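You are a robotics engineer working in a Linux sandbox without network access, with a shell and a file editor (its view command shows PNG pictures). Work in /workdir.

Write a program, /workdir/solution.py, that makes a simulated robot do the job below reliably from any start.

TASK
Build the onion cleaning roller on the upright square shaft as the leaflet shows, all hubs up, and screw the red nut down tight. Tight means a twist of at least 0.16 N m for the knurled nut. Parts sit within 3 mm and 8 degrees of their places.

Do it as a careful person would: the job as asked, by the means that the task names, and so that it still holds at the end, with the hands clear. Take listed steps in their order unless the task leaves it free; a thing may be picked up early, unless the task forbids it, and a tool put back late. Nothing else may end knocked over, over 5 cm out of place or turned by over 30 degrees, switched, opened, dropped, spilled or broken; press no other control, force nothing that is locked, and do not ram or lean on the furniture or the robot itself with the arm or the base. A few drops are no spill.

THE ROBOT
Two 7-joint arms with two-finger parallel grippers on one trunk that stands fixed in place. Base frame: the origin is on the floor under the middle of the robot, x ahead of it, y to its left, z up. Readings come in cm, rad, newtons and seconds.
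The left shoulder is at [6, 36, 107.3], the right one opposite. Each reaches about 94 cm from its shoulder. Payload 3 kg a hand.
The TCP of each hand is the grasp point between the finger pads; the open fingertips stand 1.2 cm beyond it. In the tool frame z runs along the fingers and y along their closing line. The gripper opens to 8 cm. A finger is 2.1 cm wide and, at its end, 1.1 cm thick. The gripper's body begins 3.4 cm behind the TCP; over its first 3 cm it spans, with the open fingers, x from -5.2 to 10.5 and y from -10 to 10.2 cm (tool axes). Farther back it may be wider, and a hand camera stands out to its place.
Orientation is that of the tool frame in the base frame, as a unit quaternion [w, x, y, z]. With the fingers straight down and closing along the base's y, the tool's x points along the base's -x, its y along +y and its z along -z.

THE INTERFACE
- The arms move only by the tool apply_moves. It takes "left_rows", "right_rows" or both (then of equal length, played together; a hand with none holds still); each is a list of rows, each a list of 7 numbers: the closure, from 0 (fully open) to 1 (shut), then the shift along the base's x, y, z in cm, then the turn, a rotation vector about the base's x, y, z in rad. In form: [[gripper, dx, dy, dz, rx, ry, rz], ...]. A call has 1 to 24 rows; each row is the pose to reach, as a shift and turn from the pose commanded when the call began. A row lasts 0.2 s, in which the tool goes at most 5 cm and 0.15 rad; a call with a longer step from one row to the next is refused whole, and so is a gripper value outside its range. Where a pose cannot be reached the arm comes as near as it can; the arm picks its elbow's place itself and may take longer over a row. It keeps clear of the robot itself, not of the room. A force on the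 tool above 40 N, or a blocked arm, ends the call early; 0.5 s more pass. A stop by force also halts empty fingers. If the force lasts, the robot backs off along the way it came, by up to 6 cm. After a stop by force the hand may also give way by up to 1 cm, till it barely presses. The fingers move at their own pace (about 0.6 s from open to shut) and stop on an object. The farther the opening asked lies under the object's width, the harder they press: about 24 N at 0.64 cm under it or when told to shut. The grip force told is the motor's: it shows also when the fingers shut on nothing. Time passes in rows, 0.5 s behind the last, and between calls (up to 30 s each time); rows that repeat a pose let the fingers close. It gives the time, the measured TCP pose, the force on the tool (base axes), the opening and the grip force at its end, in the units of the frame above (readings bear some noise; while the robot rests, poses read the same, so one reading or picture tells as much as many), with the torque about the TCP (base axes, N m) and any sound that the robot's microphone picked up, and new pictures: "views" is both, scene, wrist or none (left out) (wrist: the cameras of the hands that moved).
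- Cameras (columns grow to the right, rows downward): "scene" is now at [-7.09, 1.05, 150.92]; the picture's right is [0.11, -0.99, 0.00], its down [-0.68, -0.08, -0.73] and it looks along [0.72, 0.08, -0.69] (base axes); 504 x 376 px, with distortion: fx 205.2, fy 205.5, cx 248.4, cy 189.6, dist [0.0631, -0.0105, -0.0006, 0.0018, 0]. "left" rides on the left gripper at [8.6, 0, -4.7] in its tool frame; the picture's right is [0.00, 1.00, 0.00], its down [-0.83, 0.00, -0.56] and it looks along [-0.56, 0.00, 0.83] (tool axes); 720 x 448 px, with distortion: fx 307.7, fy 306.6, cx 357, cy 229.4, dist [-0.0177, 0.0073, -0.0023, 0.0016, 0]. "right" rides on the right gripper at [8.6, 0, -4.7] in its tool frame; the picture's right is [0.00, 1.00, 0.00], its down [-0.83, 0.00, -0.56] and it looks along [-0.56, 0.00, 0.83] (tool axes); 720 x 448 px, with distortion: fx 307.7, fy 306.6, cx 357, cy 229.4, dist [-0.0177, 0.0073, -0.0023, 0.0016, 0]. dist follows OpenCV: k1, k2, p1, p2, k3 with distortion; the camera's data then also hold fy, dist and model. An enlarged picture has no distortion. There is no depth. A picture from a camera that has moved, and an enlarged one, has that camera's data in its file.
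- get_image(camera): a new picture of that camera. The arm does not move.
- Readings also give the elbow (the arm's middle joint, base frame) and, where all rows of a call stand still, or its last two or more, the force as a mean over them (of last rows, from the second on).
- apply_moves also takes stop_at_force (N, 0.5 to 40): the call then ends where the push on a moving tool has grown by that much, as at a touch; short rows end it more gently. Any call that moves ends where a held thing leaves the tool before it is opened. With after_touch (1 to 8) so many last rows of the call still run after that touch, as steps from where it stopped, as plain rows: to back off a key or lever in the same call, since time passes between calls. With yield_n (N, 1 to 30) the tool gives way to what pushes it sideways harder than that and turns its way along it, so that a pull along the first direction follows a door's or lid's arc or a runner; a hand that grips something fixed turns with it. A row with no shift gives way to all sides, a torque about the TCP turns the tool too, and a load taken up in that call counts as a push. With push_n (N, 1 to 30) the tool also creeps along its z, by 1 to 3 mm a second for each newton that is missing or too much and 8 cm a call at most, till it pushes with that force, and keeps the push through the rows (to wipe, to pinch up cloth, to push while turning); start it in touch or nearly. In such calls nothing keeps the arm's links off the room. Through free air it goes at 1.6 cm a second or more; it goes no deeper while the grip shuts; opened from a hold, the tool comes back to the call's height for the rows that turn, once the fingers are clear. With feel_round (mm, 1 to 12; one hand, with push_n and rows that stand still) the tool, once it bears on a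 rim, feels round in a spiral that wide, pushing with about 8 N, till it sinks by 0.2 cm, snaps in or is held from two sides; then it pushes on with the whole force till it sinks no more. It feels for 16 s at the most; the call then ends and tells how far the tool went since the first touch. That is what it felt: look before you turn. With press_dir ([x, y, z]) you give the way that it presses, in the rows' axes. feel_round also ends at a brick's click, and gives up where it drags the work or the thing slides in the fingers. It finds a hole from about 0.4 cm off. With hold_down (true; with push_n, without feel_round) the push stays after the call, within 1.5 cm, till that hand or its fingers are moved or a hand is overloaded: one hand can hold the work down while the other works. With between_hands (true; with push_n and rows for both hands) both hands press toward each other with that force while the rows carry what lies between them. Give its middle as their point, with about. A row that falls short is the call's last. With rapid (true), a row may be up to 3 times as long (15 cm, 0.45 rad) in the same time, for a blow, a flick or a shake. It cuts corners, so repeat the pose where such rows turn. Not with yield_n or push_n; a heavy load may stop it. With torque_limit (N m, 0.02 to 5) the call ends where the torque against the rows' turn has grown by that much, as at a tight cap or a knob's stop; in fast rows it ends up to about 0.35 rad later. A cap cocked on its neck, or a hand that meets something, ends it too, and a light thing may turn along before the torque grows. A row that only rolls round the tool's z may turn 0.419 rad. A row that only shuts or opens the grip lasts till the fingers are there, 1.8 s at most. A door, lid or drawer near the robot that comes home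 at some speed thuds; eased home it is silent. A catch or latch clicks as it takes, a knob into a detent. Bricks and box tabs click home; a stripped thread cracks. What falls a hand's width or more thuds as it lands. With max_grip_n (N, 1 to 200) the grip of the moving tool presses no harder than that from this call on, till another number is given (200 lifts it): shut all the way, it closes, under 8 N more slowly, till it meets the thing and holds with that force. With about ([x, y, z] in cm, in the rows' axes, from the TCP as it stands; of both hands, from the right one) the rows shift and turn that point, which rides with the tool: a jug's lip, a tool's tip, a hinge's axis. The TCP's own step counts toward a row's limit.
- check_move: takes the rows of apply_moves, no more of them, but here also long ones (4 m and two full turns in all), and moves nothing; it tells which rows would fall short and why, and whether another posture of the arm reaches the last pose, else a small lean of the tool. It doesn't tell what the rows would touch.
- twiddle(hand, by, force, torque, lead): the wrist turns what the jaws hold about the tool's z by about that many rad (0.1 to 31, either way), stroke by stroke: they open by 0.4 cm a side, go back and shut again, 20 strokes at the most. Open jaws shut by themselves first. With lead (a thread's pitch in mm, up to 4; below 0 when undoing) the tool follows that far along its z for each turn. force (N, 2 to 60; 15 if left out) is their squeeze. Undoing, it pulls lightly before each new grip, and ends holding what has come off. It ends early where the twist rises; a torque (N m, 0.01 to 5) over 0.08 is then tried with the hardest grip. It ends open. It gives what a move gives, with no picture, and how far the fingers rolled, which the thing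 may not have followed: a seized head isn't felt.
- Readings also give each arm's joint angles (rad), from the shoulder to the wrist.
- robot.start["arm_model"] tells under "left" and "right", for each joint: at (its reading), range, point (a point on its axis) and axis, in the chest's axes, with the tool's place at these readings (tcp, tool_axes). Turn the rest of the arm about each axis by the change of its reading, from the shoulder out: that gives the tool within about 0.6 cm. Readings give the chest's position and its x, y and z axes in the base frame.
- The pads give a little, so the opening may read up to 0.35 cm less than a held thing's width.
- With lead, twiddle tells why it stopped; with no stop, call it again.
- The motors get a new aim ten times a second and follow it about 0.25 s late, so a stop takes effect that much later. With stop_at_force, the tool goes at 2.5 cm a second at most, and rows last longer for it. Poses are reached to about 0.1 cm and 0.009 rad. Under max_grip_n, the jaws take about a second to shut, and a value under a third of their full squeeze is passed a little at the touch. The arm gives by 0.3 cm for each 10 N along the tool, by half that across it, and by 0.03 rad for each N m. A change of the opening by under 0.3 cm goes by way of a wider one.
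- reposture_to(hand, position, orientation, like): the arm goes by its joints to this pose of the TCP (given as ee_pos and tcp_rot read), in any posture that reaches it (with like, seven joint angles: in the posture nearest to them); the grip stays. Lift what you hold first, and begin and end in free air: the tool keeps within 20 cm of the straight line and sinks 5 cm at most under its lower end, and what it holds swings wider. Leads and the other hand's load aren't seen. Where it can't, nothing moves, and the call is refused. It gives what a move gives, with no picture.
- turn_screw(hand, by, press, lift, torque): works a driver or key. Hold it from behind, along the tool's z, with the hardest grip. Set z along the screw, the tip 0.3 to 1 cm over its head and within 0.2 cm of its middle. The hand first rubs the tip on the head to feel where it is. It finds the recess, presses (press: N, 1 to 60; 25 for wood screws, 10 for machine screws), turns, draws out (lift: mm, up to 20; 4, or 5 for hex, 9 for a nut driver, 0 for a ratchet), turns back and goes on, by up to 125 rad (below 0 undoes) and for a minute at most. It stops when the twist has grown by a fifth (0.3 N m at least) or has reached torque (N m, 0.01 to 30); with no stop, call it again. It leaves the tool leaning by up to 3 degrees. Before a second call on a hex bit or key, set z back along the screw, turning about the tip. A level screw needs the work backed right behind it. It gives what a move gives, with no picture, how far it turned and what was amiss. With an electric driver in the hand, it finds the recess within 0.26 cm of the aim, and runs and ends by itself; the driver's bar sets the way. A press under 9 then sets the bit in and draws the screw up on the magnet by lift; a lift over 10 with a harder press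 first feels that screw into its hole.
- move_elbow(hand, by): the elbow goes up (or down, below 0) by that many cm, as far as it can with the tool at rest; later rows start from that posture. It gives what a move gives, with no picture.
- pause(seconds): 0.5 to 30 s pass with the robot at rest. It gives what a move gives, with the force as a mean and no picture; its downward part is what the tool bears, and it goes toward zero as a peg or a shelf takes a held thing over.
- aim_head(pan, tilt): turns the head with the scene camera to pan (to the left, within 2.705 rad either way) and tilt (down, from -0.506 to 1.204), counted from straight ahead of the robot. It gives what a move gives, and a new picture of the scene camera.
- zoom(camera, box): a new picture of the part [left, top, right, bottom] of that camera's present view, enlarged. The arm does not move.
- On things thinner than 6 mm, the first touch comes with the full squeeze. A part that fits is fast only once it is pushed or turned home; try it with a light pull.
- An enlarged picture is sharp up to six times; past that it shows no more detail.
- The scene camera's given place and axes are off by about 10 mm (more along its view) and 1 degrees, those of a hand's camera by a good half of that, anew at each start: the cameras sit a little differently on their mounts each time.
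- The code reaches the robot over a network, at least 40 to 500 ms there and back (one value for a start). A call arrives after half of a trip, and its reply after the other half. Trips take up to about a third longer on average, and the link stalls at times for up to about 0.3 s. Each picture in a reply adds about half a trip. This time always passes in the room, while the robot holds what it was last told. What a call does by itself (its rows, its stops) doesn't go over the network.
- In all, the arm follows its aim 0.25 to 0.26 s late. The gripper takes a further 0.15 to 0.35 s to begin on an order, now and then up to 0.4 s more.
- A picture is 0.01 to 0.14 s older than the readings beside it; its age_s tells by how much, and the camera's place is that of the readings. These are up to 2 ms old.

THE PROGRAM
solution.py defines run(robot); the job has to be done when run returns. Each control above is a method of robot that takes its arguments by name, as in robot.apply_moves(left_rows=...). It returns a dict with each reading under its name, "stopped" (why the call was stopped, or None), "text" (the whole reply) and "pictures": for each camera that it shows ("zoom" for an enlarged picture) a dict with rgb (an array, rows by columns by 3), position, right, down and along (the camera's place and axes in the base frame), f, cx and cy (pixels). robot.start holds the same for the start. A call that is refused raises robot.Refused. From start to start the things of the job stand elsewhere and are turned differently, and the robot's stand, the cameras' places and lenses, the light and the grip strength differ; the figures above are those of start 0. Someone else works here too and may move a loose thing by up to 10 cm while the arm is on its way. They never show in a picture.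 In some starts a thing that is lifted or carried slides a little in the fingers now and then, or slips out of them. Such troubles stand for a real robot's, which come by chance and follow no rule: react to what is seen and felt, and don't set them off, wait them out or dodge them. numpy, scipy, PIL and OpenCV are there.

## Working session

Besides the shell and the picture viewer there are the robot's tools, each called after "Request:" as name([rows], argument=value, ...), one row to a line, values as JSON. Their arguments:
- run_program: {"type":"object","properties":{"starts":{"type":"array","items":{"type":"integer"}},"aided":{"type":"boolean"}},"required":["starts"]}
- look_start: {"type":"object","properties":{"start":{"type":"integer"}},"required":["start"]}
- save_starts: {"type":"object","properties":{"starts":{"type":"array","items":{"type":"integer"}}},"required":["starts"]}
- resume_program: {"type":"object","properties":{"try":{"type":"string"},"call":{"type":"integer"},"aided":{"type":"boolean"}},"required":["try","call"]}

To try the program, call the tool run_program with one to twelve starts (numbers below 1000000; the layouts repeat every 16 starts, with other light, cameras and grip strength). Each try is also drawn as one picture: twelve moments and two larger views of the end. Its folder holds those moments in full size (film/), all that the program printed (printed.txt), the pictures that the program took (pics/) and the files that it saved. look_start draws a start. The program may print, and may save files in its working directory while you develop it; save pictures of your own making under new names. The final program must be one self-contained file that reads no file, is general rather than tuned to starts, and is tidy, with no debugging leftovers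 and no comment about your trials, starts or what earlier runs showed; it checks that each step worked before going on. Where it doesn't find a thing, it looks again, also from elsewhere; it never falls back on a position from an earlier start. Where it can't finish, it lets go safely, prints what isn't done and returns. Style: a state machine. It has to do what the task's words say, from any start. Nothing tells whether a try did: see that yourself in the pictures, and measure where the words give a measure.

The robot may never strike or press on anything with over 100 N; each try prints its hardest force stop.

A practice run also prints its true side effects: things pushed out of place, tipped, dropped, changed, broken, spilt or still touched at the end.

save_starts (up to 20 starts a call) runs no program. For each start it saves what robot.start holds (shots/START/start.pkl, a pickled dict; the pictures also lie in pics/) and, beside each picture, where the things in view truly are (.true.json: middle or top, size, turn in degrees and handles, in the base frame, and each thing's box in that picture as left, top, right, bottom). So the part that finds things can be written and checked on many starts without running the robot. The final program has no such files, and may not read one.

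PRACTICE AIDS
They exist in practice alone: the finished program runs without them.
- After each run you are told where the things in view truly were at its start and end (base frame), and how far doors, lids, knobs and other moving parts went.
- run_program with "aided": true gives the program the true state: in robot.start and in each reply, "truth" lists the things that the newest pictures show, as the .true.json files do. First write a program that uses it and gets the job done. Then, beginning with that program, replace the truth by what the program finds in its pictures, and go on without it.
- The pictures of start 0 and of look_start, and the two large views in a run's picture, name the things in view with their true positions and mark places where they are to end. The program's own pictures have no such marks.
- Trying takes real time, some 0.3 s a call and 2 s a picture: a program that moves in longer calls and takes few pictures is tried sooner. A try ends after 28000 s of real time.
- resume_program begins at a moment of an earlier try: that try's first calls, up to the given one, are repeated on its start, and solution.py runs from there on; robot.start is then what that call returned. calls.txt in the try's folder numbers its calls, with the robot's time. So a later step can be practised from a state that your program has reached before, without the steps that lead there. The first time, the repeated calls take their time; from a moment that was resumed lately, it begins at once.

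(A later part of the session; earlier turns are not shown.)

```bash
cd /workdir && sed -n 1,300p src/60_job.py
```

```text
# ----------------------------------------------------------------------------- the job

class State(Enum):
    FIND_SHAFT = auto()
    SURVEY = auto()
    APPROACH = auto()
    DRAG = auto()
    GRIP = auto()
    CARRY = auto()
    SET_DOWN = auto()
    THREAD = auto()
    SET_NUT = auto()
    TIGHTEN = auto()
    CHECK = auto()
    DONE = auto()


# How often a state may be entered during one step of the leaflet; eight times if not listed.
TRIES = {State.FIND_SHAFT: 5, State.APPROACH: 36, State.DRAG: 18, State.GRIP: 12, State.CARRY: 24}


class Stuck(Exception):
    """The job cannot go on."""


class Job:
    """The state machine; each state is the method of its name and returns the next state."""

    def __init__(self, robot):
        self.robot = robot
        self.hands = [Hand(robot, name) for name in HANDS]
        self.hand = None            # the working hand
        self.room = None
        self.views = []             # the pictures in which the shaft is sought
        self.step = 0
        self.tries = Counter()
        self.part = None            # the part that is being fetched
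        self.to_drag = []           # the drags that may bring it within reach
        self.contact = None         # the pose that grips it
        self.missed = []            # the poses at which this step's grips have failed
        self.taken_from = None      # the part and the pose at which it left the table
        self.held = None            # its place and axes in the tool frame, while it is held
        self.over_shaft = None      # the pose that holds it over the shaft
        self.fitted = False         # whether it was felt to go on the shaft
        self.unseen = False         # whether it was then not seen there
        self.nut_height = None

    def run(self, state=State.FIND_SHAFT):
        while state is not State.DONE:
            self.tries[state] += 1
            if self.tries[state] > TRIES.get(state, 8):
                raise Stuck(f"{state.name.lower()} did not succeed")
            state = getattr(self, state.name.lower())()

    def give_up(self):
        """Puts down what is held and takes the hand away."""
        if self.held is not None:
            self.set_down()
        if self.hand is not None:
            self.rest(self.hand)

    @property
    def kind(self):
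        return STEPS[self.step]

    @property
    def seat(self):
        """The height at which this step's part belongs."""
        return SEAT + sum(kind.height for kind in STEPS[:self.step])

    @property
    def opening(self):
        return 2 * (self.kind.grip_radius + FINGER_GAP)

    # ------------------------------------------------------------------ moving about

    def other(self, hand):
        return self.hands[1 - HANDS.index(hand.name)]

    def by_distance(self, point):
        return sorted(self.hands, key=lambda hand: np.linalg.norm(hand.arm.shoulder - point))

    def rest_pose(self, hand):
        return np.r_[hand.arm.shoulder[:2] + [38, 0], self.room.table + TRAVEL + 12, 0, 0, 0]

    def rest(self, hand):
        """Takes a hand out of the way; on the way there, its elbow is brought in."""
        if self.is_resting(hand):
            return
        pose = self.rest_pose(hand)
        pose[3] = min(hand.yaws(0.1), key=lambda yaw: abs(wrap(yaw)))
        hand.follow([aloft(hand.pose, self.room.table + TRAVEL), pose + np.r_[11, 0, 0, 0, 0, 0]])
        if abs(hand.joints[2]) > 0.2:
            hand.unwind()
        hand.follow([pose])

    def is_resting(self, hand):
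        return np.linalg.norm((hand.pose - self.rest_pose(hand))[:3]) < 2

    def rehearse(self, hand, costs, board_gap=0.8):
        idle = self.rest_pose(self.other(hand))[:3] + 10 * UP
        return Rehearsal(hand, self.room, idle, costs, board_gap)

    def reach(self, poses, costs):
        """Takes the empty hand to the best of these poses; tells whether it got there."""
        way = self.rehearse(self.hand, costs).travel(poses, finger_balls(OPENING)).best()
        return way is not None and self.hand.follow(way)

    def use(self, hand):
        """Makes this the working hand, with the other at rest and its camera calibrated."""
        if hand is not self.hand:
            self.rest(self.other(hand))
            self.hand = hand
        if hand.shaft is None:
            self.calibrate_camera()
        self.room.foot, self.room.yaw = hand.shaft

    # ------------------------------------------------------------------ looking

    def calibrate_camera(self):
        """Looks at the base plate's screws from the poses that tell most about the camera's mount."""
        hand, room, sightings = self.hand, self.room, []
        random, count = np.random.default_rng(0), 600
        middle, known = room.on_shaft(SCREW_TOP), np.eye(9)
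        hand.aim_fingers(OPENING)
        for _ in range(30):
            bold = min(len(sightings) + 2, 4) / 4
            poses = viewpoints(middle, random.choice(hand.yaws(0.1), count),
                               random.uniform(-0.55, 0.55, (count, 3)) * [bold, bold, 0],
                               random.uniform((-0.6, -0.45, 1), (0.6, 0.1, 1), (count, 3)),
                               random.uniform(30, 46, count))
            eyes = poses[:, :3] + tool_axes(poses) @ CAMERA_PLACE - middle
            poses = poses[(poses[:, 2] > room.table + TRAVEL + 4 * (len(sightings) < 3))
                          & (np.hypot(eyes[:, 0], eyes[:, 1]) < 0.6 * bold * eyes[:, 2])]
            screws = middle + CORNERS * SCREW_HALF
            doubt = np.trace(np.linalg.inv(known + information(poses, screws)), axis1=1, axis2=2)
            if not self.reach(poses, 8 * np.log(doubt)):
                continue
            view = hand.look_close(middle, 20 if len(sightings) < 3 else 18)
            found = find_screws(view, middle)
            if len(found) < 3:
                continue
            sightings = sightings[-7:] + [(view, found)]
            mount, centre, yaw, misfit = calibrate(sightings, middle)
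            if np.any(np.abs(mount) > MOUNT_PLAY):      # something else was taken for a screw
                sightings.clear()
                continue
            hand.mount, middle = mount, centre
            known = known + information(hand.measured[None], screws)[0]
            if len(sightings) >= 6 and misfit < 0.5:
                hand.shaft = middle - UP * SCREW_TOP, yaw
                return
        raise Stuck(f"the {hand.name} camera could not measure the shaft's base plate")

    def look_down_at(self, point, height):
        """A picture of the table round a point, from as straight above as the arm allows."""
        hand = self.hand
        hand.aim_fingers(OPENING)
        yaws, leans, aims = combinations(hand.yaws(0.3), (0.0, 0.3, 0.6), (-0.35, 0.0))
        poses = viewpoints(point, yaws, turn_z(yaws)[:, :, 1] * leans[:, None],
                           np.c_[0 * aims, aims, 1 + 0 * aims], height)
        self.reach(poses, 4 * np.abs(leans - aims - 0.6) - aims)
        return hand.look()

    def inspect(self, part, view):
        """The part as measured in a near picture, or None where it has gone."""
        room, hand = self.room, self.hand
        seen = find_parts(view, room, part.place, 9, hand.opening)
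        room.parts = distinct(seen, [other for other in room.parts if other is not part])
        for found in seen:
            if found.kind is part.kind and np.linalg.norm(found.place - part.place) < 1.8:
                found.place, found.axes, _ = fit_part(
                    view, part.kind, found.place, np.eye(3), (0.9, 0.9, 0, 0, 0, np.pi / 4),
                    hidden=view.fingers(hand.opening))
                return found
        return None

    def measure_held(self):
        """Measures where the part sits in the fingers; it may have slid down or swung."""
        hand, kind, (place, axes) = self.hand, self.kind, self.held
        view = hand.look_close(hand.measured[:3] + tool_axes(hand.measured) @ (place + axes[:, 2]), 8)
        tcp, tool = view.tool()
        pose = tcp + tool @ place - 0.25 * UP, tool @ axes
        for spread in ((0.6, 0.1, 0.7, 0.01, 0.2, 0.3), (0.9, 0.1, 0.9, 0.01, 0.6, 0.5)):
            place, axes, score = fit_part(view, kind, *pose, spread, tool, view.fingers(hand.opening))
            if score > 0.35:
                break
        self.held = (place - tcp) @ tool, tool.T @ axes

    def find_on_shaft(self):
        """The part as it is seen in its seat or on top of the shaft, or None."""
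        hand, room, kind = self.hand, self.room, self.kind
        view = hand.look_close(room.on_shaft(self.seat + kind.height), 12)
        hidden = view.fingers(hand.opening)
        place, axes, _ = fit_part(view, kind, room.on_shaft(self.seat + 0.2), turn_z(room.yaw),
                                  (0.06, 0.06, 0.9, 0, 0, 0.03), hidden=hidden)
        seated = colour_share(view, room, kind, place) > (0.35 if self.fitted else 0.6)
        if seated and (self.fitted or self.seat > SQUARE_TOP - 2):
            return Part(kind, place, axes=axes)
        view = hand.look_close(room.on_shaft(STUD_TOP), 12)
        hidden = view.fingers(hand.opening)
        top, turned, score = fit_part(view, kind, room.on_shaft(SQUARE_TOP + 0.2), np.eye(3),
                                      (0.5, 0.5, 1.0, 0.15, 0.15, np.pi / 4), hidden=hidden)
        if score > 0.4 and colour_share(view, room, kind, top) > 0.6:
            return Part(kind, top, axes=turned)
        return Part(kind, place, axes=axes) if seated else None

    # ------------------------------------------------------------------ choosing ways

    def choose(self, parts):
        """The first of these parts that a hand can grip, as (part, hand, way), or None."""
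        for part in parts:
            for hand in self.by_distance(part.place):
                way = self.plan_grip(hand, part)
                if way is not None:
                    return part, hand, way
        return None

    def plan_grip(self, hand, part, on_shaft=False):
        """A way to a grip on the part from which the hand can go on to thread it, or None."""
        yaws, leans = combinations(hand.yaws(0.15), LEANS)
        poses, fingers = grip_poses(part.kind, part.place, yaws, leans), finger_balls(self.opening)
        costs = 3 * leans + sum(20 * (apart(poses, missed) < 4) for missed in self.missed)
        rehearsal = self.rehearse(hand, costs).travel(backed_off(poses, HOVER), fingers)
        rehearsal.go(poses, fingers, part, on_shaft)
        for way, joints in islice(rehearsal.ranked(), 10):
            if on_shaft or self.can_thread(hand, joints, way[-1], part):
                return way
        return None

    def can_thread(self, hand, joints, contact, part):
        """Whether the hand, having gripped the part at contact, can take it to the shaft."""
        tool, axes = tool_axes(contact), np.eye(3) if part.axes is None else part.axes
        held = (part.place - contact[:3]) @ tool, tool.T @ axes
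        lifted = hand.imagined(backed_off(contact, HOVER / 2), joints)
        square = part.kind.square and part.axes is not None
        return self.plan_placing(lifted, held, square=square, part=part) is not None

    def ease(self, part, places):
        """How good these places are for a part: near an arm, and clear of what hems it in."""
        room = self.room
        reach = np.min([np.linalg.norm(places - hand.arm.shoulder, axis=1) for hand in self.hands], 0)
        ease = (np.minimum((room.board[:3] - places) @ room.back, 12)
                + np.minimum(np.linalg.norm(places - room.foot, axis=1), 20) - np.maximum(reach - 84, 0))
        if part.kind is not self.kind:      # it only lies in the way
            ease += np.minimum(np.linalg.norm(places - self.part.place, axis=1), 24)
        return ease

    def plan_drag(self, hand, part, board_gap):
        """A way to draw a part to where it can be gripped, or else to an easier place; or None."""
        room, start, next_best = self.room, part.place, None
        angles, distances = combinations(np.arange(18) * np.pi / 9, (8, 5))
        shifts = turn_z(angles) @ room.back * distances[:, None]
        gains = self.ease(part, start + shifts) - self.ease(part, start[None])
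        for gain, shift in sorted(zip(gains, shifts), key=lambda pair: -pair[0]):
            if not room.is_free(start + np.outer((0.3, 0.65, 1), shift), part):
                continue
            part.place = start + shift
            frees = self.choose([part]) is not None if part.kind is self.kind else gain > 1
            part.place = start
            if frees or (gain > 1 and next_best is None):
                way = self.plan_stroke(hand, part, shift, board_gap)
                if way is not None and frees:
                    return way
                next_best = next_best or way
        return next_best

    def plan_stroke(self, hand, part, shift, board_gap):
        """A way that sets a fingertip on the part and draws it by this shift, or None."""
        fingers = finger_balls(OPENING)
        yaws, leans, sides = combinations(hand.yaws(0.1), np.linspace(0.2, 0.9, 8), (-1, 1))
        poses = np.concatenate([touch_poses(point, yaws, leans, sides) for point in drag_points(part, shift)])
        ends = poses + np.r_[shift, 0, 0, 0]
        rehearsal = self.rehearse(hand, poses[:, 5], board_gap).travel(raised(ends, 1.5), fingers, part)
        for pose in (raised(poses, 1.5), poses, ends):
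            rehearsal.go(pose, fingers, part)
        return rehearsal.best()

    def list_drags(self, part):
        """Lists the drags that may free a part, each as (part, hand, gap to keep from the leaflet).

        The part itself comes first, then its nearest neighbours, then a tighter way to the part.
        """
        def distance(other):
            return np.linalg.norm(other.place - part.place)

        hands = [hand for hand in self.by_distance(part.place)
                 if np.linalg.norm(hand.arm.shoulder - part.place) < 99]
        near = sorted((other for other in self.room.parts if 0 < distance(other) < 20), key=distance)
        self.part = part
        self.to_drag = ([(part, hand, 0.1) for hand in hands]
                        + [(other, self.by_distance(other.place)[0], 0.3) for other in near[:2]]
                        + [(part, hand, gap) for gap in (-0.6, -1.5) for hand in hands])
        return State.DRAG if self.to_drag else State.SURVEY

    def plan_placing(self, hand, held, spot=None, square=False, part=None):
        """A way that holds the part upright over the shaft, or a spot on the table, and lowers it.

        With square, its bore is lined up with the shaft; part is given while it lies on the table.
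        """
```

```bash
cd /workdir && sed -n 300,600p src/60_job.py; cat dev/debug.py; cat dev/sum.sh; cat dev/slips.py
```

```text
        """
        (place, axes), on_shaft = held, spot is None
        target = self.room.on_shaft(STUD_TOP + 2) if on_shaft else spot + 3 * UP
        now = tool_axes(hand.pose) @ axes
        first, count = (self.room.yaw, 4) if square else (np.arctan2(now[1, 0], now[0, 0]), 16)
        tools = turn_z(first + np.arange(count) * 2 * np.pi / count) @ axes.T
        poses = np.array([pose_of(target - tool @ place, tool) for tool in tools])
        poses[:, 3] = hand.pose[3] + wrap(poses[:, 3] - hand.pose[3])
        poses = np.concatenate([poses + [0, 0, 0, turns * 2 * np.pi, 0, 0] for turns in (-1, 0, 1)])
        poses = poses[np.abs(poses[:, 3] - hand.yaws(0.1).mean()) < 3.7]
        in_hand = np.r_[finger_balls(2 * self.kind.grip_radius), part_balls(self.kind, place, axes)]
        rehearsal = self.rehearse(hand, -2.0 * (apart(poses, hand.pose) < 3))
        rehearsal.travel(poses, in_hand, part)
        return rehearsal.go(raised(poses, -6.5 if on_shaft else -3), in_hand, None, on_shaft).best()

    # ------------------------------------------------------------------ holding

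    def holds(self):
        return abs(self.hand.opening - 2 * self.kind.grip_radius + 0.13) < 0.3

    def let_go(self):
        self.hand.set_fingers(self.opening)
        self.held = None

    def held_height(self):
        """The height of the held part's underside over the table."""
        pose = self.hand.measured
        return pose[2] + tool_axes(pose)[2] @ self.held[0] - self.room.table

    def lower_to(self, height, stride, force, give_way=False):
        """Lowers the held part, from where the hand was pushed to if it is to give way.

        Tells whether it got there untouched.
        """
        goal = raised(self.hand.pose, height - self.held_height())
        if give_way:
            goal[:2] = self.hand.measured[:2]
        return self.hand.follow([goal], stride, stop_at_force=force)

    # ------------------------------------------------------------------ the states

    def find_shaft(self):
        """Finds the base plate and the leaflet in the first pictures, or by looking round."""
        attempt = self.tries[State.FIND_SHAFT]
        if attempt == 1:
            pictures = list(self.robot.start["pictures"].values())
        else:
            pan = (0.0, 0.7, -0.7, 0.0)[attempt - 2]
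            pictures = [self.robot.aim_head(pan=pan, tilt=0.8)["pictures"]["scene"]]
            for hand in self.hands:
                hand.follow([np.r_[hand.arm.shoulder[:2] + [42, 0], hand.pose[2], pan, 0, 0.1 * attempt]])
                pictures.append(hand.look().picture)
        self.views = self.views[-3:] + [View(picture) for picture in pictures]
        plate = find_plate(self.views)
        board = None if plate is None else find_board(self.views, plate - UP * PLATE_TOP)
        if board is None:
            return State.FIND_SHAFT
        self.room = Room(plate - UP * PLATE_TOP, board)
        self.use(self.by_distance(plate)[0])
        return State.SURVEY

    def survey(self):
        """Lists the loose parts; each new survey looks from other places."""
        room, seen, views = self.room, [], []
        deep, wide = ((0, 21), (-10, 27), (10, 29))[(self.tries[State.SURVEY] - 1) % 3]
        spots = room.middle + deep * room.back + np.outer((-wide, 0, wide), np.cross(room.back, UP))
        for spot in sorted(spots, key=lambda spot: self.by_distance(spot)[0] is not self.hand):
            self.use(self.by_distance(spot)[0])
            views.append(self.look_down_at(spot, 42))
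            seen += find_parts(views[-1], room, spot, 27, self.hand.opening)
        room.parts = distinct(seen)
        room.board = find_board(views, room.foot, room.board)
        return State.APPROACH

    def approach(self):
        """Chooses a part and a way to it, goes over it and measures it."""
        if abs(self.hand.joints[2]) > 0.8:      # the elbow has swung far out
            self.rest(self.hand)
        parts = sorted((part for part in self.room.parts if part.kind is self.kind),
                       key=lambda part: np.linalg.norm(part.place - self.room.foot))
        if not parts:
            return State.SURVEY
        # The growing stack would shut the nearest part in, so the others wait till dragging fails.
        choice = self.choose(parts if self.tries[State.DRAG] > 3 else parts[:1])
        if choice is None:
            if self.is_resting(self.hand):
                return self.list_drags(parts[0])
            self.rest(self.hand)    # more may be in reach from there
            return State.APPROACH
        part, hand, way = choice
        calibrated = hand.shaft is not None
        self.use(hand)
        hand.aim_fingers(self.opening)
        if not (calibrated and hand.follow(way[:3])):
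            return State.APPROACH
        self.part = self.inspect(part, hand.look())
        if self.part is None or np.linalg.norm(self.part.place - part.place) > 0.8:
            return State.APPROACH
        self.contact = way[3] + np.r_[self.part.place - part.place, 0, 0, 0]
        return State.GRIP if self.can_thread(hand, hand.joints, self.contact, self.part) else State.APPROACH

    def drag(self):
        """Presses a fingertip on a part that is out of reach or in the way, and draws it along."""
        part, hand, board_gap = self.to_drag.pop(0)
        self.use(hand)
        part = self.inspect(part, self.look_down_at(part.place, 34))
        if part is None:
            return State.APPROACH
        way = self.plan_drag(hand, part, board_gap)
        if way is None:
            return State.DRAG if self.to_drag else State.SURVEY
        near, above, touch, end = way[2:]
        if (hand.follow(way[:2]) and hand.follow([near], 0.5, stop_at_force=6)
                and hand.follow([above], 0.5, stop_at_force=6)):
            hand.follow([raised(touch, 0.3)], stride=0.2, stop_at_force=4)
            rows = [hand.pose] * 8 + leg(hand.pose, hand.pose + end - touch, 0.55, 1)
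            hand.play(rows, push_n=4, press_dir=[0, 0, -1])     # presses first, then draws
            hand.reset()
            part.place = part.place + (hand.pose - touch)[:3] * [0.5, 0.5, 0]
        hand.follow([aloft(near, hand.pose[2]), way[1]], stride=2.0)
        self.inspect(part, self.look_down_at(part.place, 34))
        return State.APPROACH

    def grip(self):
        hand, part = self.hand, self.part
        down = (hand.follow([backed_off(self.contact, 2.4)])
                and hand.follow([self.contact], stride=0.4, stop_at_force=6))
        if not (down and hand.set_fingers(0) and self.holds()):
            self.let_go()
            hand.follow([backed_off(self.contact, HOVER)])
            self.missed.append(self.contact)
            if part not in self.room.parts:
                return State.CHECK
            return State.APPROACH if len(self.missed) % 3 else self.list_drags(part)
        tool = tool_axes(hand.measured)
        self.held = (part.place - hand.measured[:3]) @ tool * [1, 0, 1], tool.T @ part.axes
        if part in self.room.parts:
            self.room.parts.remove(part)
            self.taken_from = part, self.contact
        hand.follow([backed_off(self.contact, HOVER / 2)])
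        return State.CARRY

    def carry(self):
        """Takes the part over the shaft and lines it up, as it is seen to sit in the fingers."""
        hand = self.hand
        if not self.holds():
            self.let_go()
            return State.CHECK
        way = self.plan_placing(hand, self.held, square=self.kind.square)
        if way is None:
            return State.SET_DOWN
        if hand.follow(way[:-1]) and self.holds():
            self.measure_held()
            way = self.plan_placing(hand, self.held, square=self.kind.square)
            if way is not None and apart(way[-2], hand.pose) < 0.9:
                self.over_shaft = way[-2]
                return State.SET_NUT if self.kind is NUT else State.THREAD
        return State.CARRY

    def set_down(self):
        """Puts the part back where it was taken from, to be gripped anew."""
        hand, height, (part, contact) = self.hand, self.room.table + TRAVEL, self.taken_from
        way = (self.plan_placing(hand, self.held, part.place)
               or [aloft(hand.pose, height), aloft(contact, height), raised(contact, 3), contact])
        hand.follow(way[:2])
        hand.follow([way[2]], stride=0.5, stop_at_force=8)
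        hand.follow([way[3]], stride=0.3, stop_at_force=4)
        self.let_go()
        hand.follow([raised(hand.pose, 3), way[1]])
        part.axes = None
        self.room.parts.append(part)
        return self.list_drags(part) if contact[5] > 0.2 else State.APPROACH

    def thread(self):
        """Lowers the part on the shaft as far as the hand's palm allows, and lets it slide home."""
        hand, (place, axes) = self.hand, self.held
        palm = (PALM + place[2] - 0.6) / -axes[2, 2]
        release = max(self.seat + 0.1, STUD_TOP - palm, SQUARE_TOP - self.kind.height - 1.2)
        deep_enough = max(release + 0.3, SQUARE_TOP - 0.9)
        if hand.follow([raised(self.over_shaft, -1.0)]) and self.lower_to(SQUARE_TOP + 0.8, 0.5, 6):
            for touches in range(4):    # at each touch the shaft's taper draws the hand to the middle
                if (self.lower_to(release, 0.25, 8, touches > 0) or self.held_height() < deep_enough
                        or not self.holds()):
                    break
        if self.holds() and self.held_height() > deep_enough:
            hand.follow([self.over_shaft], stride=1.0)
            return State.CARRY
        self.fitted = self.holds()
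        self.let_go()
        return State.CHECK

    def set_nut(self):
        """Sets the nut on the stud and feels that the stud is in its bore."""
        hand, on_stud = self.hand, STUD_TOP - 0.45
        if hand.follow([raised(self.over_shaft, -1.0)]):
            self.lower_to(self.seat, 0.12, 3)
        if self.holds() and on_stud < self.held_height() < STUD_TOP + 0.5:
            hand.play([hand.pose] * 5, push_n=6, press_dir=[0, 0, -1], feel_round=4)
            hand.reset()
        if not self.holds():
            return State.CARRY
        if self.held_height() > on_stud:
            hand.follow([self.over_shaft], stride=1.0)
            return State.CARRY
        self.nut_height, self.held = self.held_height(), None
        return State.TIGHTEN

    def tighten(self):
        """Turns the nut down, stroke by stroke, till the twist rises to what is asked."""
        hand, room = self.hand, self.room
        upright = np.r_[room.on_shaft(self.nut_height + 1.65), hand.pose[3], 0, 0]
        askew = np.abs((upright - hand.pose) * [1, 1, 0.3, 5, 5, 5]).max() > 0.2
        if askew or hand.opening > self.opening - 0.5:
            self.let_go()
            hand.follow([aloft(hand.pose, upright[2] + 2), raised(upright, 2)])
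            hand.follow([upright], stride=0.4, stop_at_force=6)
        for _ in range(5):
            reply = self.robot.twiddle(hand=hand.name, by=31, force=SQUEEZE, torque=TWIST,
                                       lead=THREAD_PITCH_MM)
            hand.read(reply)
            hand.reset()
            if reply["stopped"]:
                break
        self.fitted = "torque asked for" in (reply["stopped"] or "")
        self.let_go()
        return State.CHECK

    def check(self):
        """Looks whether the part lies in its seat; only then does the next step begin."""
        hand, room, kind = self.hand, self.room, self.kind
        height = room.table + TRAVEL + 1
        hand.follow([aloft(hand.pose, height)])
        if apart(hand.pose, np.r_[room.foot[:2], height, hand.pose[3], 0, 0]) > 3 or self.unseen:
            yaws = hand.yaws(0.3)
            self.reach(np.array([np.r_[room.foot[:2], height, yaw, 0, 0] for yaw in yaws]),
                       3 * np.abs(np.abs(yaws - hand.pose[3]) - 1.2 * self.unseen))
        part = self.find_on_shaft()
        self.unseen = part is None and self.fitted
        if part is None:
            return State.CHECK if self.fitted else State.SURVEY
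        above = part.place[2] - room.table - self.seat
        if kind is NUT and not (self.fitted and above < 0.4):
            self.nut_height = self.seat + above
            return State.TIGHTEN
        if above > 0.7:
            way = self.plan_grip(hand, part, on_shaft=True)
            hand.aim_fingers(self.opening)
            if way is None or not hand.follow(way[:3]):
                return State.CHECK
            self.part, self.contact, self.fitted = part, way[3], False
            return State.GRIP
        self.step, self.fitted, self.missed = self.step + 1, False, []
        self.tries.clear()
        room.stack, room.stack_radius = self.seat, max(room.stack_radius, kind.radius)
        if self.step < len(STEPS):
            return State.APPROACH
        self.rest(hand)
        return State.DONE


def run(robot):
    job = Job(robot)
    try:
        job.run()
    except (Stuck, robot.Refused) as reason:
        print(f"Not done: {reason}. Still to fit: {', '.join(kind.name for kind in STEPS[job.step:])}.")
        with suppress(robot.Refused):
            job.give_up()


# ---- DEBUG ----
import pickle as _pk, time as _time, traceback as _tb
np.set_printoptions(legacy="1.25", precision=2, suppress=True, linewidth=200)
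_LOG = []; _TXT = open('log.txt', 'w'); _N = [0]; _T = [0.0]; _JOB = [None]; _TRUTH = [None]
def _say(*a):
    print('%4d %6.1f' % (_N[0], _T[0]), *a, file=_TXT); _TXT.flush()
def _pack(view):
    p = dict(view.picture); p['png'] = cv2.imencode('.jpg', np.asarray(p.pop('rgb'), np.uint8), [1, 96])[1]; return p
_CMD = {}
def _meas(h, r):
    w, x, y, z = r[h + '_tcp_rot']; return np.array(r[h + '_ee_pos']), Rotation.from_quat([x, y, z, w]).as_matrix()
def _err(h, rows, r):
    p, R = _CMD[h]; m, M = _meas(h, r); row = np.array(rows[-1])
    if r['stopped'] and 'measured one' in r['stopped']: _CMD[h] = m, M
    elif r['stopped'] and "row's line" in r['stopped']:
        d = row[1:4] / np.linalg.norm(row[1:4]); _CMD[h] = p + d * ((m - p) @ d), R
    else: _CMD[h] = p + row[1:4], turn(row[4:]) @ R
    p, R = _CMD[h]
    return np.r_[m - p, np.degrees(rotation_vector(M @ R.T))]
class _Spy:
    def __init__(s, robot):
        for h in HANDS: _CMD[h] = _meas(h, robot.start)
        s.r = robot; s.start = robot.start; s.Refused = robot.Refused
    def __getattr__(s, name):
        def call(**kw):
            r = getattr(s.r, name)(**kw); _N[0] += 1; _T[0] = r.get('t', _T[0]) or _T[0]
            if r.get('truth'): _TRUTH[0] = r['truth']
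            if name == 'apply_moves':
                h = 'left' if 'left_rows' in kw else 'right'
                _say('   move', h, len(kw[h + '_rows']), {k: v for k, v in kw.items() if 'rows' not in k}, r[h + '_ee_pos'], 'e', _err(h, kw[h + '_rows'], r), 'F', r[h + '_wrist_force'], 'w', r[h + '_gripper_width'], 'q', np.array(r[h + '_joint angles']), r['stopped'] or '', r.get('heard') or '')
            elif name not in ('zoom', 'get_image'):
                for h in HANDS:
                    if kw.get('hand') == h: _CMD[h] = _meas(h, r)
                _say('  ', name, kw, r['stopped'], ' | '.join(l for l in r['text'].split('\n') if not l.startswith(('left', 'right', 'chest', 'head', 'truth')))[:300])
            return r
        return call
def _wrap(name):
    f = globals()[name]
    def g(*a, **k):
        t = _time.process_time(); r = f(*a, **k); job = _JOB[0]; dt = round(_time.process_time() - t, 1)
        e = dict(f=name, n=_N[0], step=job.step, state=job._state, truth=_TRUTH[0])
        if job.hand: e.update(hand=job.hand.name, mount=job.hand.mount.copy(), opening=job.hand.opening, foot=job.room.foot, yaw=job.room.yaw, board=job.room.board, stack=job.room.stack, stack_radius=job.room.stack_radius)
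        if name == 'fit_part':
            e.update(pic=_pack(a[0]), kind=a[1].name, args=a[2:6], out=r); _LOG.append(e)
            _say('  fit', a[1].name, 'place', r[0], 'moved', r[0] - a[2], 'turn', np.degrees(rotation_vector(r[1] @ a[3].T)), 'score %.2f' % r[2], dt)
        elif name == 'find_parts':
            e.update(pic=_pack(a[0]), args=a[2:], out=[(p.kind.name, p.place, p.score) for p in r]); _LOG.append(e)
            _say('  parts', [(p.kind.name.split()[0], *p.place[:2].round(1).tolist(), round(float(p.score), 2)) for p in r], dt)
        elif name == 'colour_share':
            _say('  colour', r)
        elif name == 'find_screws':
            e.update(pic=_pack(a[0]), args=a[1:], out=r); _LOG.append(e); _say('  screws', len(r))
        else: _say(' ', name, r, dt)
        return r
    globals()[name] = g
for _n in ('colour_share', 'fit_part', 'find_parts', 'find_screws', 'calibrate', 'find_board', 'find_plate'): _wrap(_n)
_CK = {}; _STOP = [99]
def _snap(job, name):
    r = job.room
    return _pk.dumps(dict(state=name, step=job.step, hand=job.hand.name, held=job.held,
        hands=[{k: v for k, v in h.__dict__.items() if k in ('mount', 'shaft', 'closure', 'pose')} for h in job.hands],
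        room={k: v for k, v in r.__dict__.items() if k != 'parts'}, parts=[(p.kind.name, p.place, p.score) for p in r.parts],
        extra={k: v for k, v in job.__dict__.items() if isinstance(v, np.ndarray)}))
def _state(name):
    f = getattr(Job, name)
    def g(self, *a):
        if name in ('approach', 'survey', 'carry', 'set_nut', 'tighten', 'check', 'thread', 'grip'): _CK[_N[0]] = _snap(self, name)
        if self.step >= _STOP[0]: raise SystemExit
        _JOB[0] = self; self._state = name; _say(name.upper(), self.step, STEPS[min(self.step, 15)].name); return f(self, *a)
    setattr(Job, name, g)
for _s in State:
    if hasattr(Job, _s.name.lower()): _state(_s.name.lower())
_best = Rehearsal.best
def _b(self):
    r = _best(self); _say('   plan', len(self.alive), '/', len(self.costs), r and (round(self.least[self.alive[np.argmin((self.costs - self.least)[self.alive])]], 2), r[-1])); return r
Rehearsal.best = _b
_run = run
def run(robot):
    t = _time.time()
    if 'arm_model' in robot.start:
        _pk.dump({**robot.start, 'pictures': {c: {**{k: v for k, v in p.items() if k != 'rgb'}, 'shape': p['rgb'].shape} for c, p in robot.start['pictures'].items()}}, open('first.pkl', 'wb'))
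    try: _run(_Spy(robot))
    except SystemExit: pass
    except Exception: _tb.print_exc(); _say(_tb.format_exc())
    finally:
        _pk.dump(_LOG, open('log.pkl', 'wb')); _pk.dump(_CK, open('ck.pkl', 'wb')); print('calls', _N[0], 'sim', _T[0], 'real', round(_time.time() - t), 'cpu', round(_time.process_time()))
#!/bin/sh
# sum.sh RUN : condensed course of a try
for d in /workdir/runs/$1*; do
L=$d/log.txt; [ -f $L ] || continue
echo "== $d"
awk '/^ *[0-9]+ +[0-9.]+ [A-Z_]+ [0-9]/{s=substr($3,1,2); if($3=="SET_DOWN")s="SD"; if($3=="SET_NUT")s="SN"; a[$4]=a[$4] " " s; if(!($4 in t))t[$4]=$2} END{for(i=0;i<16;i++) if(a[i]!=" AP GR CA TH CH" && a[i]!="") printf "%d(%d):%s | ", i,t[i],a[i]; print ""}' $L
grep "stopped in\|Traceback\|Error" $L | grep -v "changed by as much\|it sank and bears" | sed 's/ e \[.*q \[[^]]*\]//' | cut -c1-230
grep "twiddle\|reposture" $L | sed 's/{.*}//' | cut -c1-110 | tr '\n' ';'; echo
echo "touches: $(grep -c 'changed by as much' $L)"; cat $d/printed.txt | tail -3
done
import glob,re,sys
for d in sorted(glob.glob('/workdir/runs/0*')):
    if d[14:17]<sys.argv[1]: continue
    try: L=open(d+'/log.txt').read().split('\n')
    except: continue
    st=''
    for i,l in enumerate(L):
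        m=re.match(r' *\d+ +[\d.]+ ([A-Z_]+ \d+.*)',l)
        if m: st=m.group(1)
        if 'left the tool' in l:
            m=re.search(r'move (\w+) (\d+) .*?(\[.*?\]).*stopped in row (\d+).*measured one(.*)',l)
            print(d[14:],st,m.group(4)+'/'+m.group(2),m.group(3),m.group(5))
```

```bash
cd /workdir && dev/sum.sh 025; python3 dev/slips.py 010
```

```text
== /workdir/runs/025_start14
0(0): FI SU AP GR CA TH CH | 1(102): AP AP GR CA TH CH | 3(187): AP AP GR CA TH CH | 4(235): AP AP DR AP GR CA TH CH | 8(465): AP AP DR DR AP AP DR DR DR AP AP DR AP GR CA TH CH | 11(835): AP SU AP GR CA TH CH | 15(990): AP GR CA SN TI CH | 
   2   15.4    reposture_to  None t: 15.4;  88  243.2    reposture_to  None t: 243.2; 330 1094.5    twiddle  None t: 1094.5 | fingers rolled: 18.675 | strokes: 7; 331 1160.7    twiddle  None t: 1160.7 | fingers rolled: 15.708 | strokes: 6; 332 1197.3    twiddle  the twist at the wrist rose to the torque asked for t: 1197.3 | fingers rolled: 3.211 ;
touches: 4
calls 337 sim 1208.6 real 1332 cpu 252
== /workdir/runs/025_start40
0(0): FI SU AP GR CA CA CH SU AP GR CA TH CH | 8(441): AP SU AP AP DR AP GR CA TH CH | 15(782): AP GR CA SN TI CH | 
  42  108.2    move right 17 {} [68.68, 0.85, 104.49] stopped in row 13 (right hand): the held thing left the tool; the commanded pose is now the measured one thud
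 224  576.7    reposture_to  None t: 576.7; 327  879.9    twiddle  None t: 879.9 | fingers rolled: 20.246 | strokes: 7; 328  946.2    twiddle  None t: 946.2 | fingers rolled: 15.708 | strokes: 6; 329  972.2    twiddle  the twist at the wrist rose to the torque asked for t: 972.2 | fingers rolled: 1.518 |;
touches: 3
calls 334 sim 981.9 real 1089 cpu 159
== /workdir/runs/025_start41
0(0): FI SU AP GR CA TH CH | 15(631): AP GR CA SN TI CH | 
 276  642.9    reposture_to  None t: 642.9; 292  745.1    twiddle  None t: 745.1 | fingers rolled: 17.453 | strokes: 7; 293  809.7    twiddle  None t: 809.7 | fingers rolled: 15.708 | strokes: 6; 294  846.4    twiddle  the twist at the wrist rose to the torque asked for t: 846.4 | fingers rolled: 4.538 |;
touches: 2
calls 299 sim 855.4 real 944 cpu 130
== /workdir/runs/025_start43
0(0): FI SU AP GR CA TH CH | 15(725): AP GR CA SN TI CH | 
  68  187.1    reposture_to  None t: 187.1; 286  826.2    twiddle  None t: 826.2 | fingers rolled: 20.42 | strokes: 7; 287  892.6    twiddle  None t: 892.6 | fingers rolled: 15.708 | strokes: 6; 288  918.6    twiddle  the twist at the wrist rose to the torque asked for t: 918.6 | fingers rolled: 1.518 |;
touches: 2
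calls 293 sim 929.3 real 978 cpu 129
== /workdir/runs/025_start44
0(0): FI SU AP GR CA TH CH | 13(568): AP AP GR CA TH CH | 15(630): AP GR CA SN TI CH | 
 284  726.5    twiddle  None t: 726.5 | fingers rolled: 19.373 | strokes: 7; 285  794.3    twiddle  None t: 794.3 | fingers rolled: 15.533 | strokes: 6; 286  820.8    twiddle  the twist at the wrist rose to the torque asked for t: 820.8 | fingers rolled: 2.356 |;
touches: 2
calls 291 sim 829.9 real 950 cpu 133
== /workdir/runs/025_start47
0(0): FI SU AP GR CA TH CH | 1(147): AP AP GR CA CH SU AP AP GR CA TH CH | 5(371): AP GR AP AP AP GR CA TH CH | 11(641): AP SU AP AP DR AP GR CA CA TH CH | 15(868): AP GR CA SN TI CH | 
  70  182.8    move right 4 {} [77.84, -4.27, 79.51] stopped in row 4 (right hand): the held thing left the tool; the commanded pose is now the measured one 
  42  116.3    reposture_to  None t: 116.3; 330  834.5    reposture_to  None t: 834.5; 365  983.0    twiddle  None t: 983.0 | fingers rolled: 16.581 | strokes: 6; 366 1046.3    twiddle  None t: 1046.3 | fingers rolled: 16.057 | strokes: 6; 367 1082.2    twiddle  the twist at the wrist rose to the torque asked for t: 1082.2 | fingers rolled: 5.009 ;
touches: 1
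calls 372 sim 1092.6 real 1211 cpu 185
== /workdir/runs/025_start52
0(0): FI SU AP GR CA TH CH | 14(590): AP AP DR AP GR CA TH CH | 15(672): AP GR CA SN TI CH | 
  67  156.4    reposture_to  None t: 156.4; 297  769.8    twiddle  None t: 769.8 | fingers rolled: 20.595 | strokes: 7; 298  833.3    twiddle  None t: 833.3 | fingers rolled: 15.708 | strokes: 6; 299  856.5    twiddle  the twist at the wrist rose to the torque asked for t: 856.5 | fingers rolled: 1.117 |;
touches: 1
calls 304 sim 865.4 real 1001 cpu 138
== /workdir/runs/025_start62
0(0): FI SU AP GR CA TH CH | 2(125): AP GR CA CA CH SU AP GR CA TH CH | 4(234): AP AP DR AP AP DR DR AP AP DR DR AP AP DR DR DR AP AP DR DR DR AP AP DR AP GR CA TH CH | 8(919): AP SU AP GR CA TH CH | 11(1034): AP GR CA CA CH SU AP SU AP SU AP SU AP SU AP SU AP SU AP SU AP | 
  59  145.6    move right 17 {} [72.65, -16.89, 104.44] stopped in row 11 (right hand): the held thing left the tool; the commanded pose is now the measured one thud
 316 1054.5    move right 19 {} [64.15, -17.61, 103.85] stopped in row 17 (right hand): the held thing left the tool; the commanded pose is now the measured one 
   2   14.6    reposture_to  None t: 14.6; 101  241.2    reposture_to  None t: 241.2; 335 1101.3    reposture_to  None t: 1101.3; 375 1207.5    reposture_to  None t: 1207.5;
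touches: 2
Not done: survey did not succeed. Still to fit: end flange, ball bearing, white spacer, drive pulley, knurled nut.
calls 376 sim 1209.3 real 1456 cpu 439
010_start1 GRIP 0 ball bearing 4/4 [69.86, -9.75, 78.72]  
012_start8 CARRY 0 ball bearing 10/17 [71.9, -10.07, 104.2]  thud
017_start15 CARRY 1 end flange 12/17 [73.97, 9.58, 104.48]  thud
017_start15 CARRY 4 yellow star 7/20 [63.38, 38.85, 99.61]  
019_start17 CARRY 2 blue star 8/17 [73.57, 16.96, 103.01]  
019_start31 CARRY 8 yellow star 21/22 [67.32, 14.28, 104.08]  thud
019_start7 GRIP 6 blue star 4/4 [81.09, 19.43, 79.75]  
019_start7 CARRY 11 end flange 9/20 [82.91, -16.54, 104.51]  thud
020_start31 CARRY 13 white spacer 21/22 [67.42, 14.11, 102.37]  thud, thud, thud
020_start32 CARRY 1 end flange 8/17 [77.53, -7.67, 102.86]  thud
020_start40 CARRY 5 white spacer 17/18 [67.32, 3.97, 102.3]  thud, thud
020_start47 GRIP 2 blue star 4/4 [75.24, 26.56, 79.71]  
020_start47 GRIP 12 ball bearing 4/4 [70.08, -9.38, 78.89]  
025_start40 CARRY 0 ball bearing 13/17 [68.68, 0.85, 104.49]  thud
025_start47 GRIP 1 end flange 4/4 [77.84, -4.27, 79.51]  
025_start62 CARRY 2 blue star 11/17 [72.65, -16.89, 104.44]  thud
025_start62 CARRY 11 end flange 17/19 [64.15, -17.61, 103.85]  
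```

```bash
cd /workdir && awk '/ APPROACH 4 /{p=1} / APPROACH 5 /{p=0} p' runs/025_start62/log.txt | grep -v "   move\| plan " | cut -c1-260 | head -120
```

```text
  99  234.4 APPROACH 4 yellow star
 101  241.2    reposture_to {'hand': 'right', 'position': [55.006249999999994, -36.0025, 116.42053370935182], 'orientation': [0.00024985743939190695, 0.01202897473503813, 0.9999276102074598, 0.00012523131357664534], 'like': [0.0, -0.2, 0.0, 2.1, 0.0, 1.3, 0.0]
 102  243.0 APPROACH 4 yellow star
 102  243.0 DRAG 4 yellow star
 105  251.5   parts [('yellow', 90.1, -11.5, 0.91)] 0.3
 105  251.5   fit yellow star place [ 90.15 -11.45  74.  ] moved [0.05 0.01 0.  ] turn [ 0.    0.   16.08] score 0.80 2.3
 115  313.9   parts [] 0.3
 115  313.9 APPROACH 4 yellow star
 118  324.7 APPROACH 4 yellow star
 118  324.7 DRAG 4 yellow star
 121  334.5   parts [('yellow', 92.8, -43.6, 0.93)] 0.3
 121  334.5   fit yellow star place [ 92.83 -43.63  74.  ] moved [0.01 0.01 0.  ] turn [0.   0.   1.07] score 0.83 2.3
 121  334.5 DRAG 4 yellow star
 123  365.2   parts [('blue', 91.9, -25.4, 0.9)] 0.2
 123  365.2   fit blue star place [ 91.93 -25.28  74.  ] moved [0.02 0.08 0.  ] turn [ 0.    0.   18.07] score 0.75 2.0
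 133  406.5   parts [('blue', 80.9, -28.7, 0.93), ('blue', 86.7, -19.4, 0.88)] 0.2
 133  406.5 APPROACH 4 yellow star
 136  417.8 APPROACH 4 yellow star
 136  417.8 DRAG 4 yellow star
 139  426.4   parts [('yellow', 92.8, -43.6, 0.92)] 0.2
 139  426.4   fit yellow star place [ 92.81 -43.63  74.  ] moved [-0.02  0.    0.  ] turn [0. 0. 1.] score 0.83 2.5
 139  426.4 DRAG 4 yellow star
 141  457.2   parts [('blue', 80.9, -28.7, 0.9)] 0.4
 141  457.2   fit blue star place [ 80.85 -28.76  74.  ] moved [-0.05 -0.01  0.  ] turn [ 0.    0.   -0.44] score 0.75 2.5
 151  498.3   parts [('blue', 86.7, -19.4, 0.9), ('blue', 79.0, -24.0, 0.86)] 0.2
 151  498.3 APPROACH 4 yellow star
 154  509.6 APPROACH 4 yellow star
 154  509.6 DRAG 4 yellow star
 157  517.6   parts [('yellow', 92.8, -43.6, 0.93)] 0.3
 157  517.6   fit yellow star place [ 92.81 -43.61  74.  ] moved [0.01 0.01 0.  ] turn [0. 0. 1.] score 0.83 2.7
 157  517.6 DRAG 4 yellow star
 158  517.6   parts [('yellow', 92.8, -43.6, 0.93)] 0.3
 158  517.6   fit yellow star place [ 92.81 -43.62  74.  ] moved [0.01 0.   0.  ] turn [0.   0.   0.99] score 0.83 2.2
 158  517.6 DRAG 4 yellow star
 159  517.6   parts [('yellow', 92.8, -43.6, 0.93)] 0.2
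 159  517.6   fit yellow star place [ 92.81 -43.62  74.  ] moved [0. 0. 0.] turn [0.   0.   1.04] score 0.83 2.2
 167  605.0   parts [('yellow', 92.8, -43.6, 0.92)] 0.3
 167  605.0   fit yellow star place [ 92.81 -43.62  74.  ] moved [-0.  0.  0.] turn [0.   0.   1.09] score 0.82 2.1
 167  605.0 APPROACH 4 yellow star
 170  617.7 APPROACH 4 yellow star
 170  617.7 DRAG 4 yellow star
 173  625.9   parts [('yellow', 92.8, -43.6, 0.93)] 0.3
 173  625.9   fit yellow star place [ 92.8  -43.61  74.  ] moved [-0.01  0.01  0.  ] turn [0.   0.   0.99] score 0.83 2.2
 173  625.9 DRAG 4 yellow star
 174  625.9   parts [('yellow', 92.8, -43.6, 0.93)] 0.3
 174  625.9   fit yellow star place [ 92.8  -43.61  74.  ] moved [-0.    0.02  0.  ] turn [0.   0.   0.96] score 0.83 2.2
 174  625.9 DRAG 4 yellow star
 175  625.9   parts [('yellow', 92.8, -43.6, 0.93)] 0.2
 175  625.9   fit yellow star place [ 92.8  -43.61  74.  ] moved [-0.01  0.01  0.  ] turn [0.   0.   0.96] score 0.83 2.0
 185  717.0   parts [('yellow', 92.8, -35.7, 0.93)] 0.3
 185  717.0 APPROACH 4 yellow star
 188  728.2 APPROACH 4 yellow star
 188  728.2 DRAG 4 yellow star
 191  736.3   parts [('yellow', 92.8, -35.6, 0.92)] 0.4
 191  736.3   fit yellow star place [ 92.89 -35.59  74.  ] moved [ 0.07 -0.02  0.  ] turn [0.   0.   0.78] score 0.83 2.1
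 201  791.9   parts [('yellow', 89.7, -31.9, 0.92)] 0.2
 201  791.9 APPROACH 4 yellow star
 203  796.8   parts [('yellow', 89.6, -31.8, 0.88)] 0.2
 203  796.8   fit yellow star place [ 89.63 -31.8   74.  ] moved [0.06 0.02 0.  ] turn [ 0.   0.  -0.5] score 0.82 2.3
 203  796.8 GRIP 4 yellow star
 207  806.2 CARRY 4 yellow star
 209  811.1   fit yellow star place [ 63.78 -17.51 100.83] moved [-0.02 -0.01  0.18] turn [-0.15  0.43  0.11] score 0.54 1.5
 209  811.1 THREAD 4 yellow star
 213  820.7 CHECK 4 yellow star
 215  822.5   fit yellow star place [ 63.95 -17.56  81.71] moved [-0.01 -0.06 -0.29] turn [0.   0.   0.27] score 0.62 1.8
 215  822.5   colour 1.0
```

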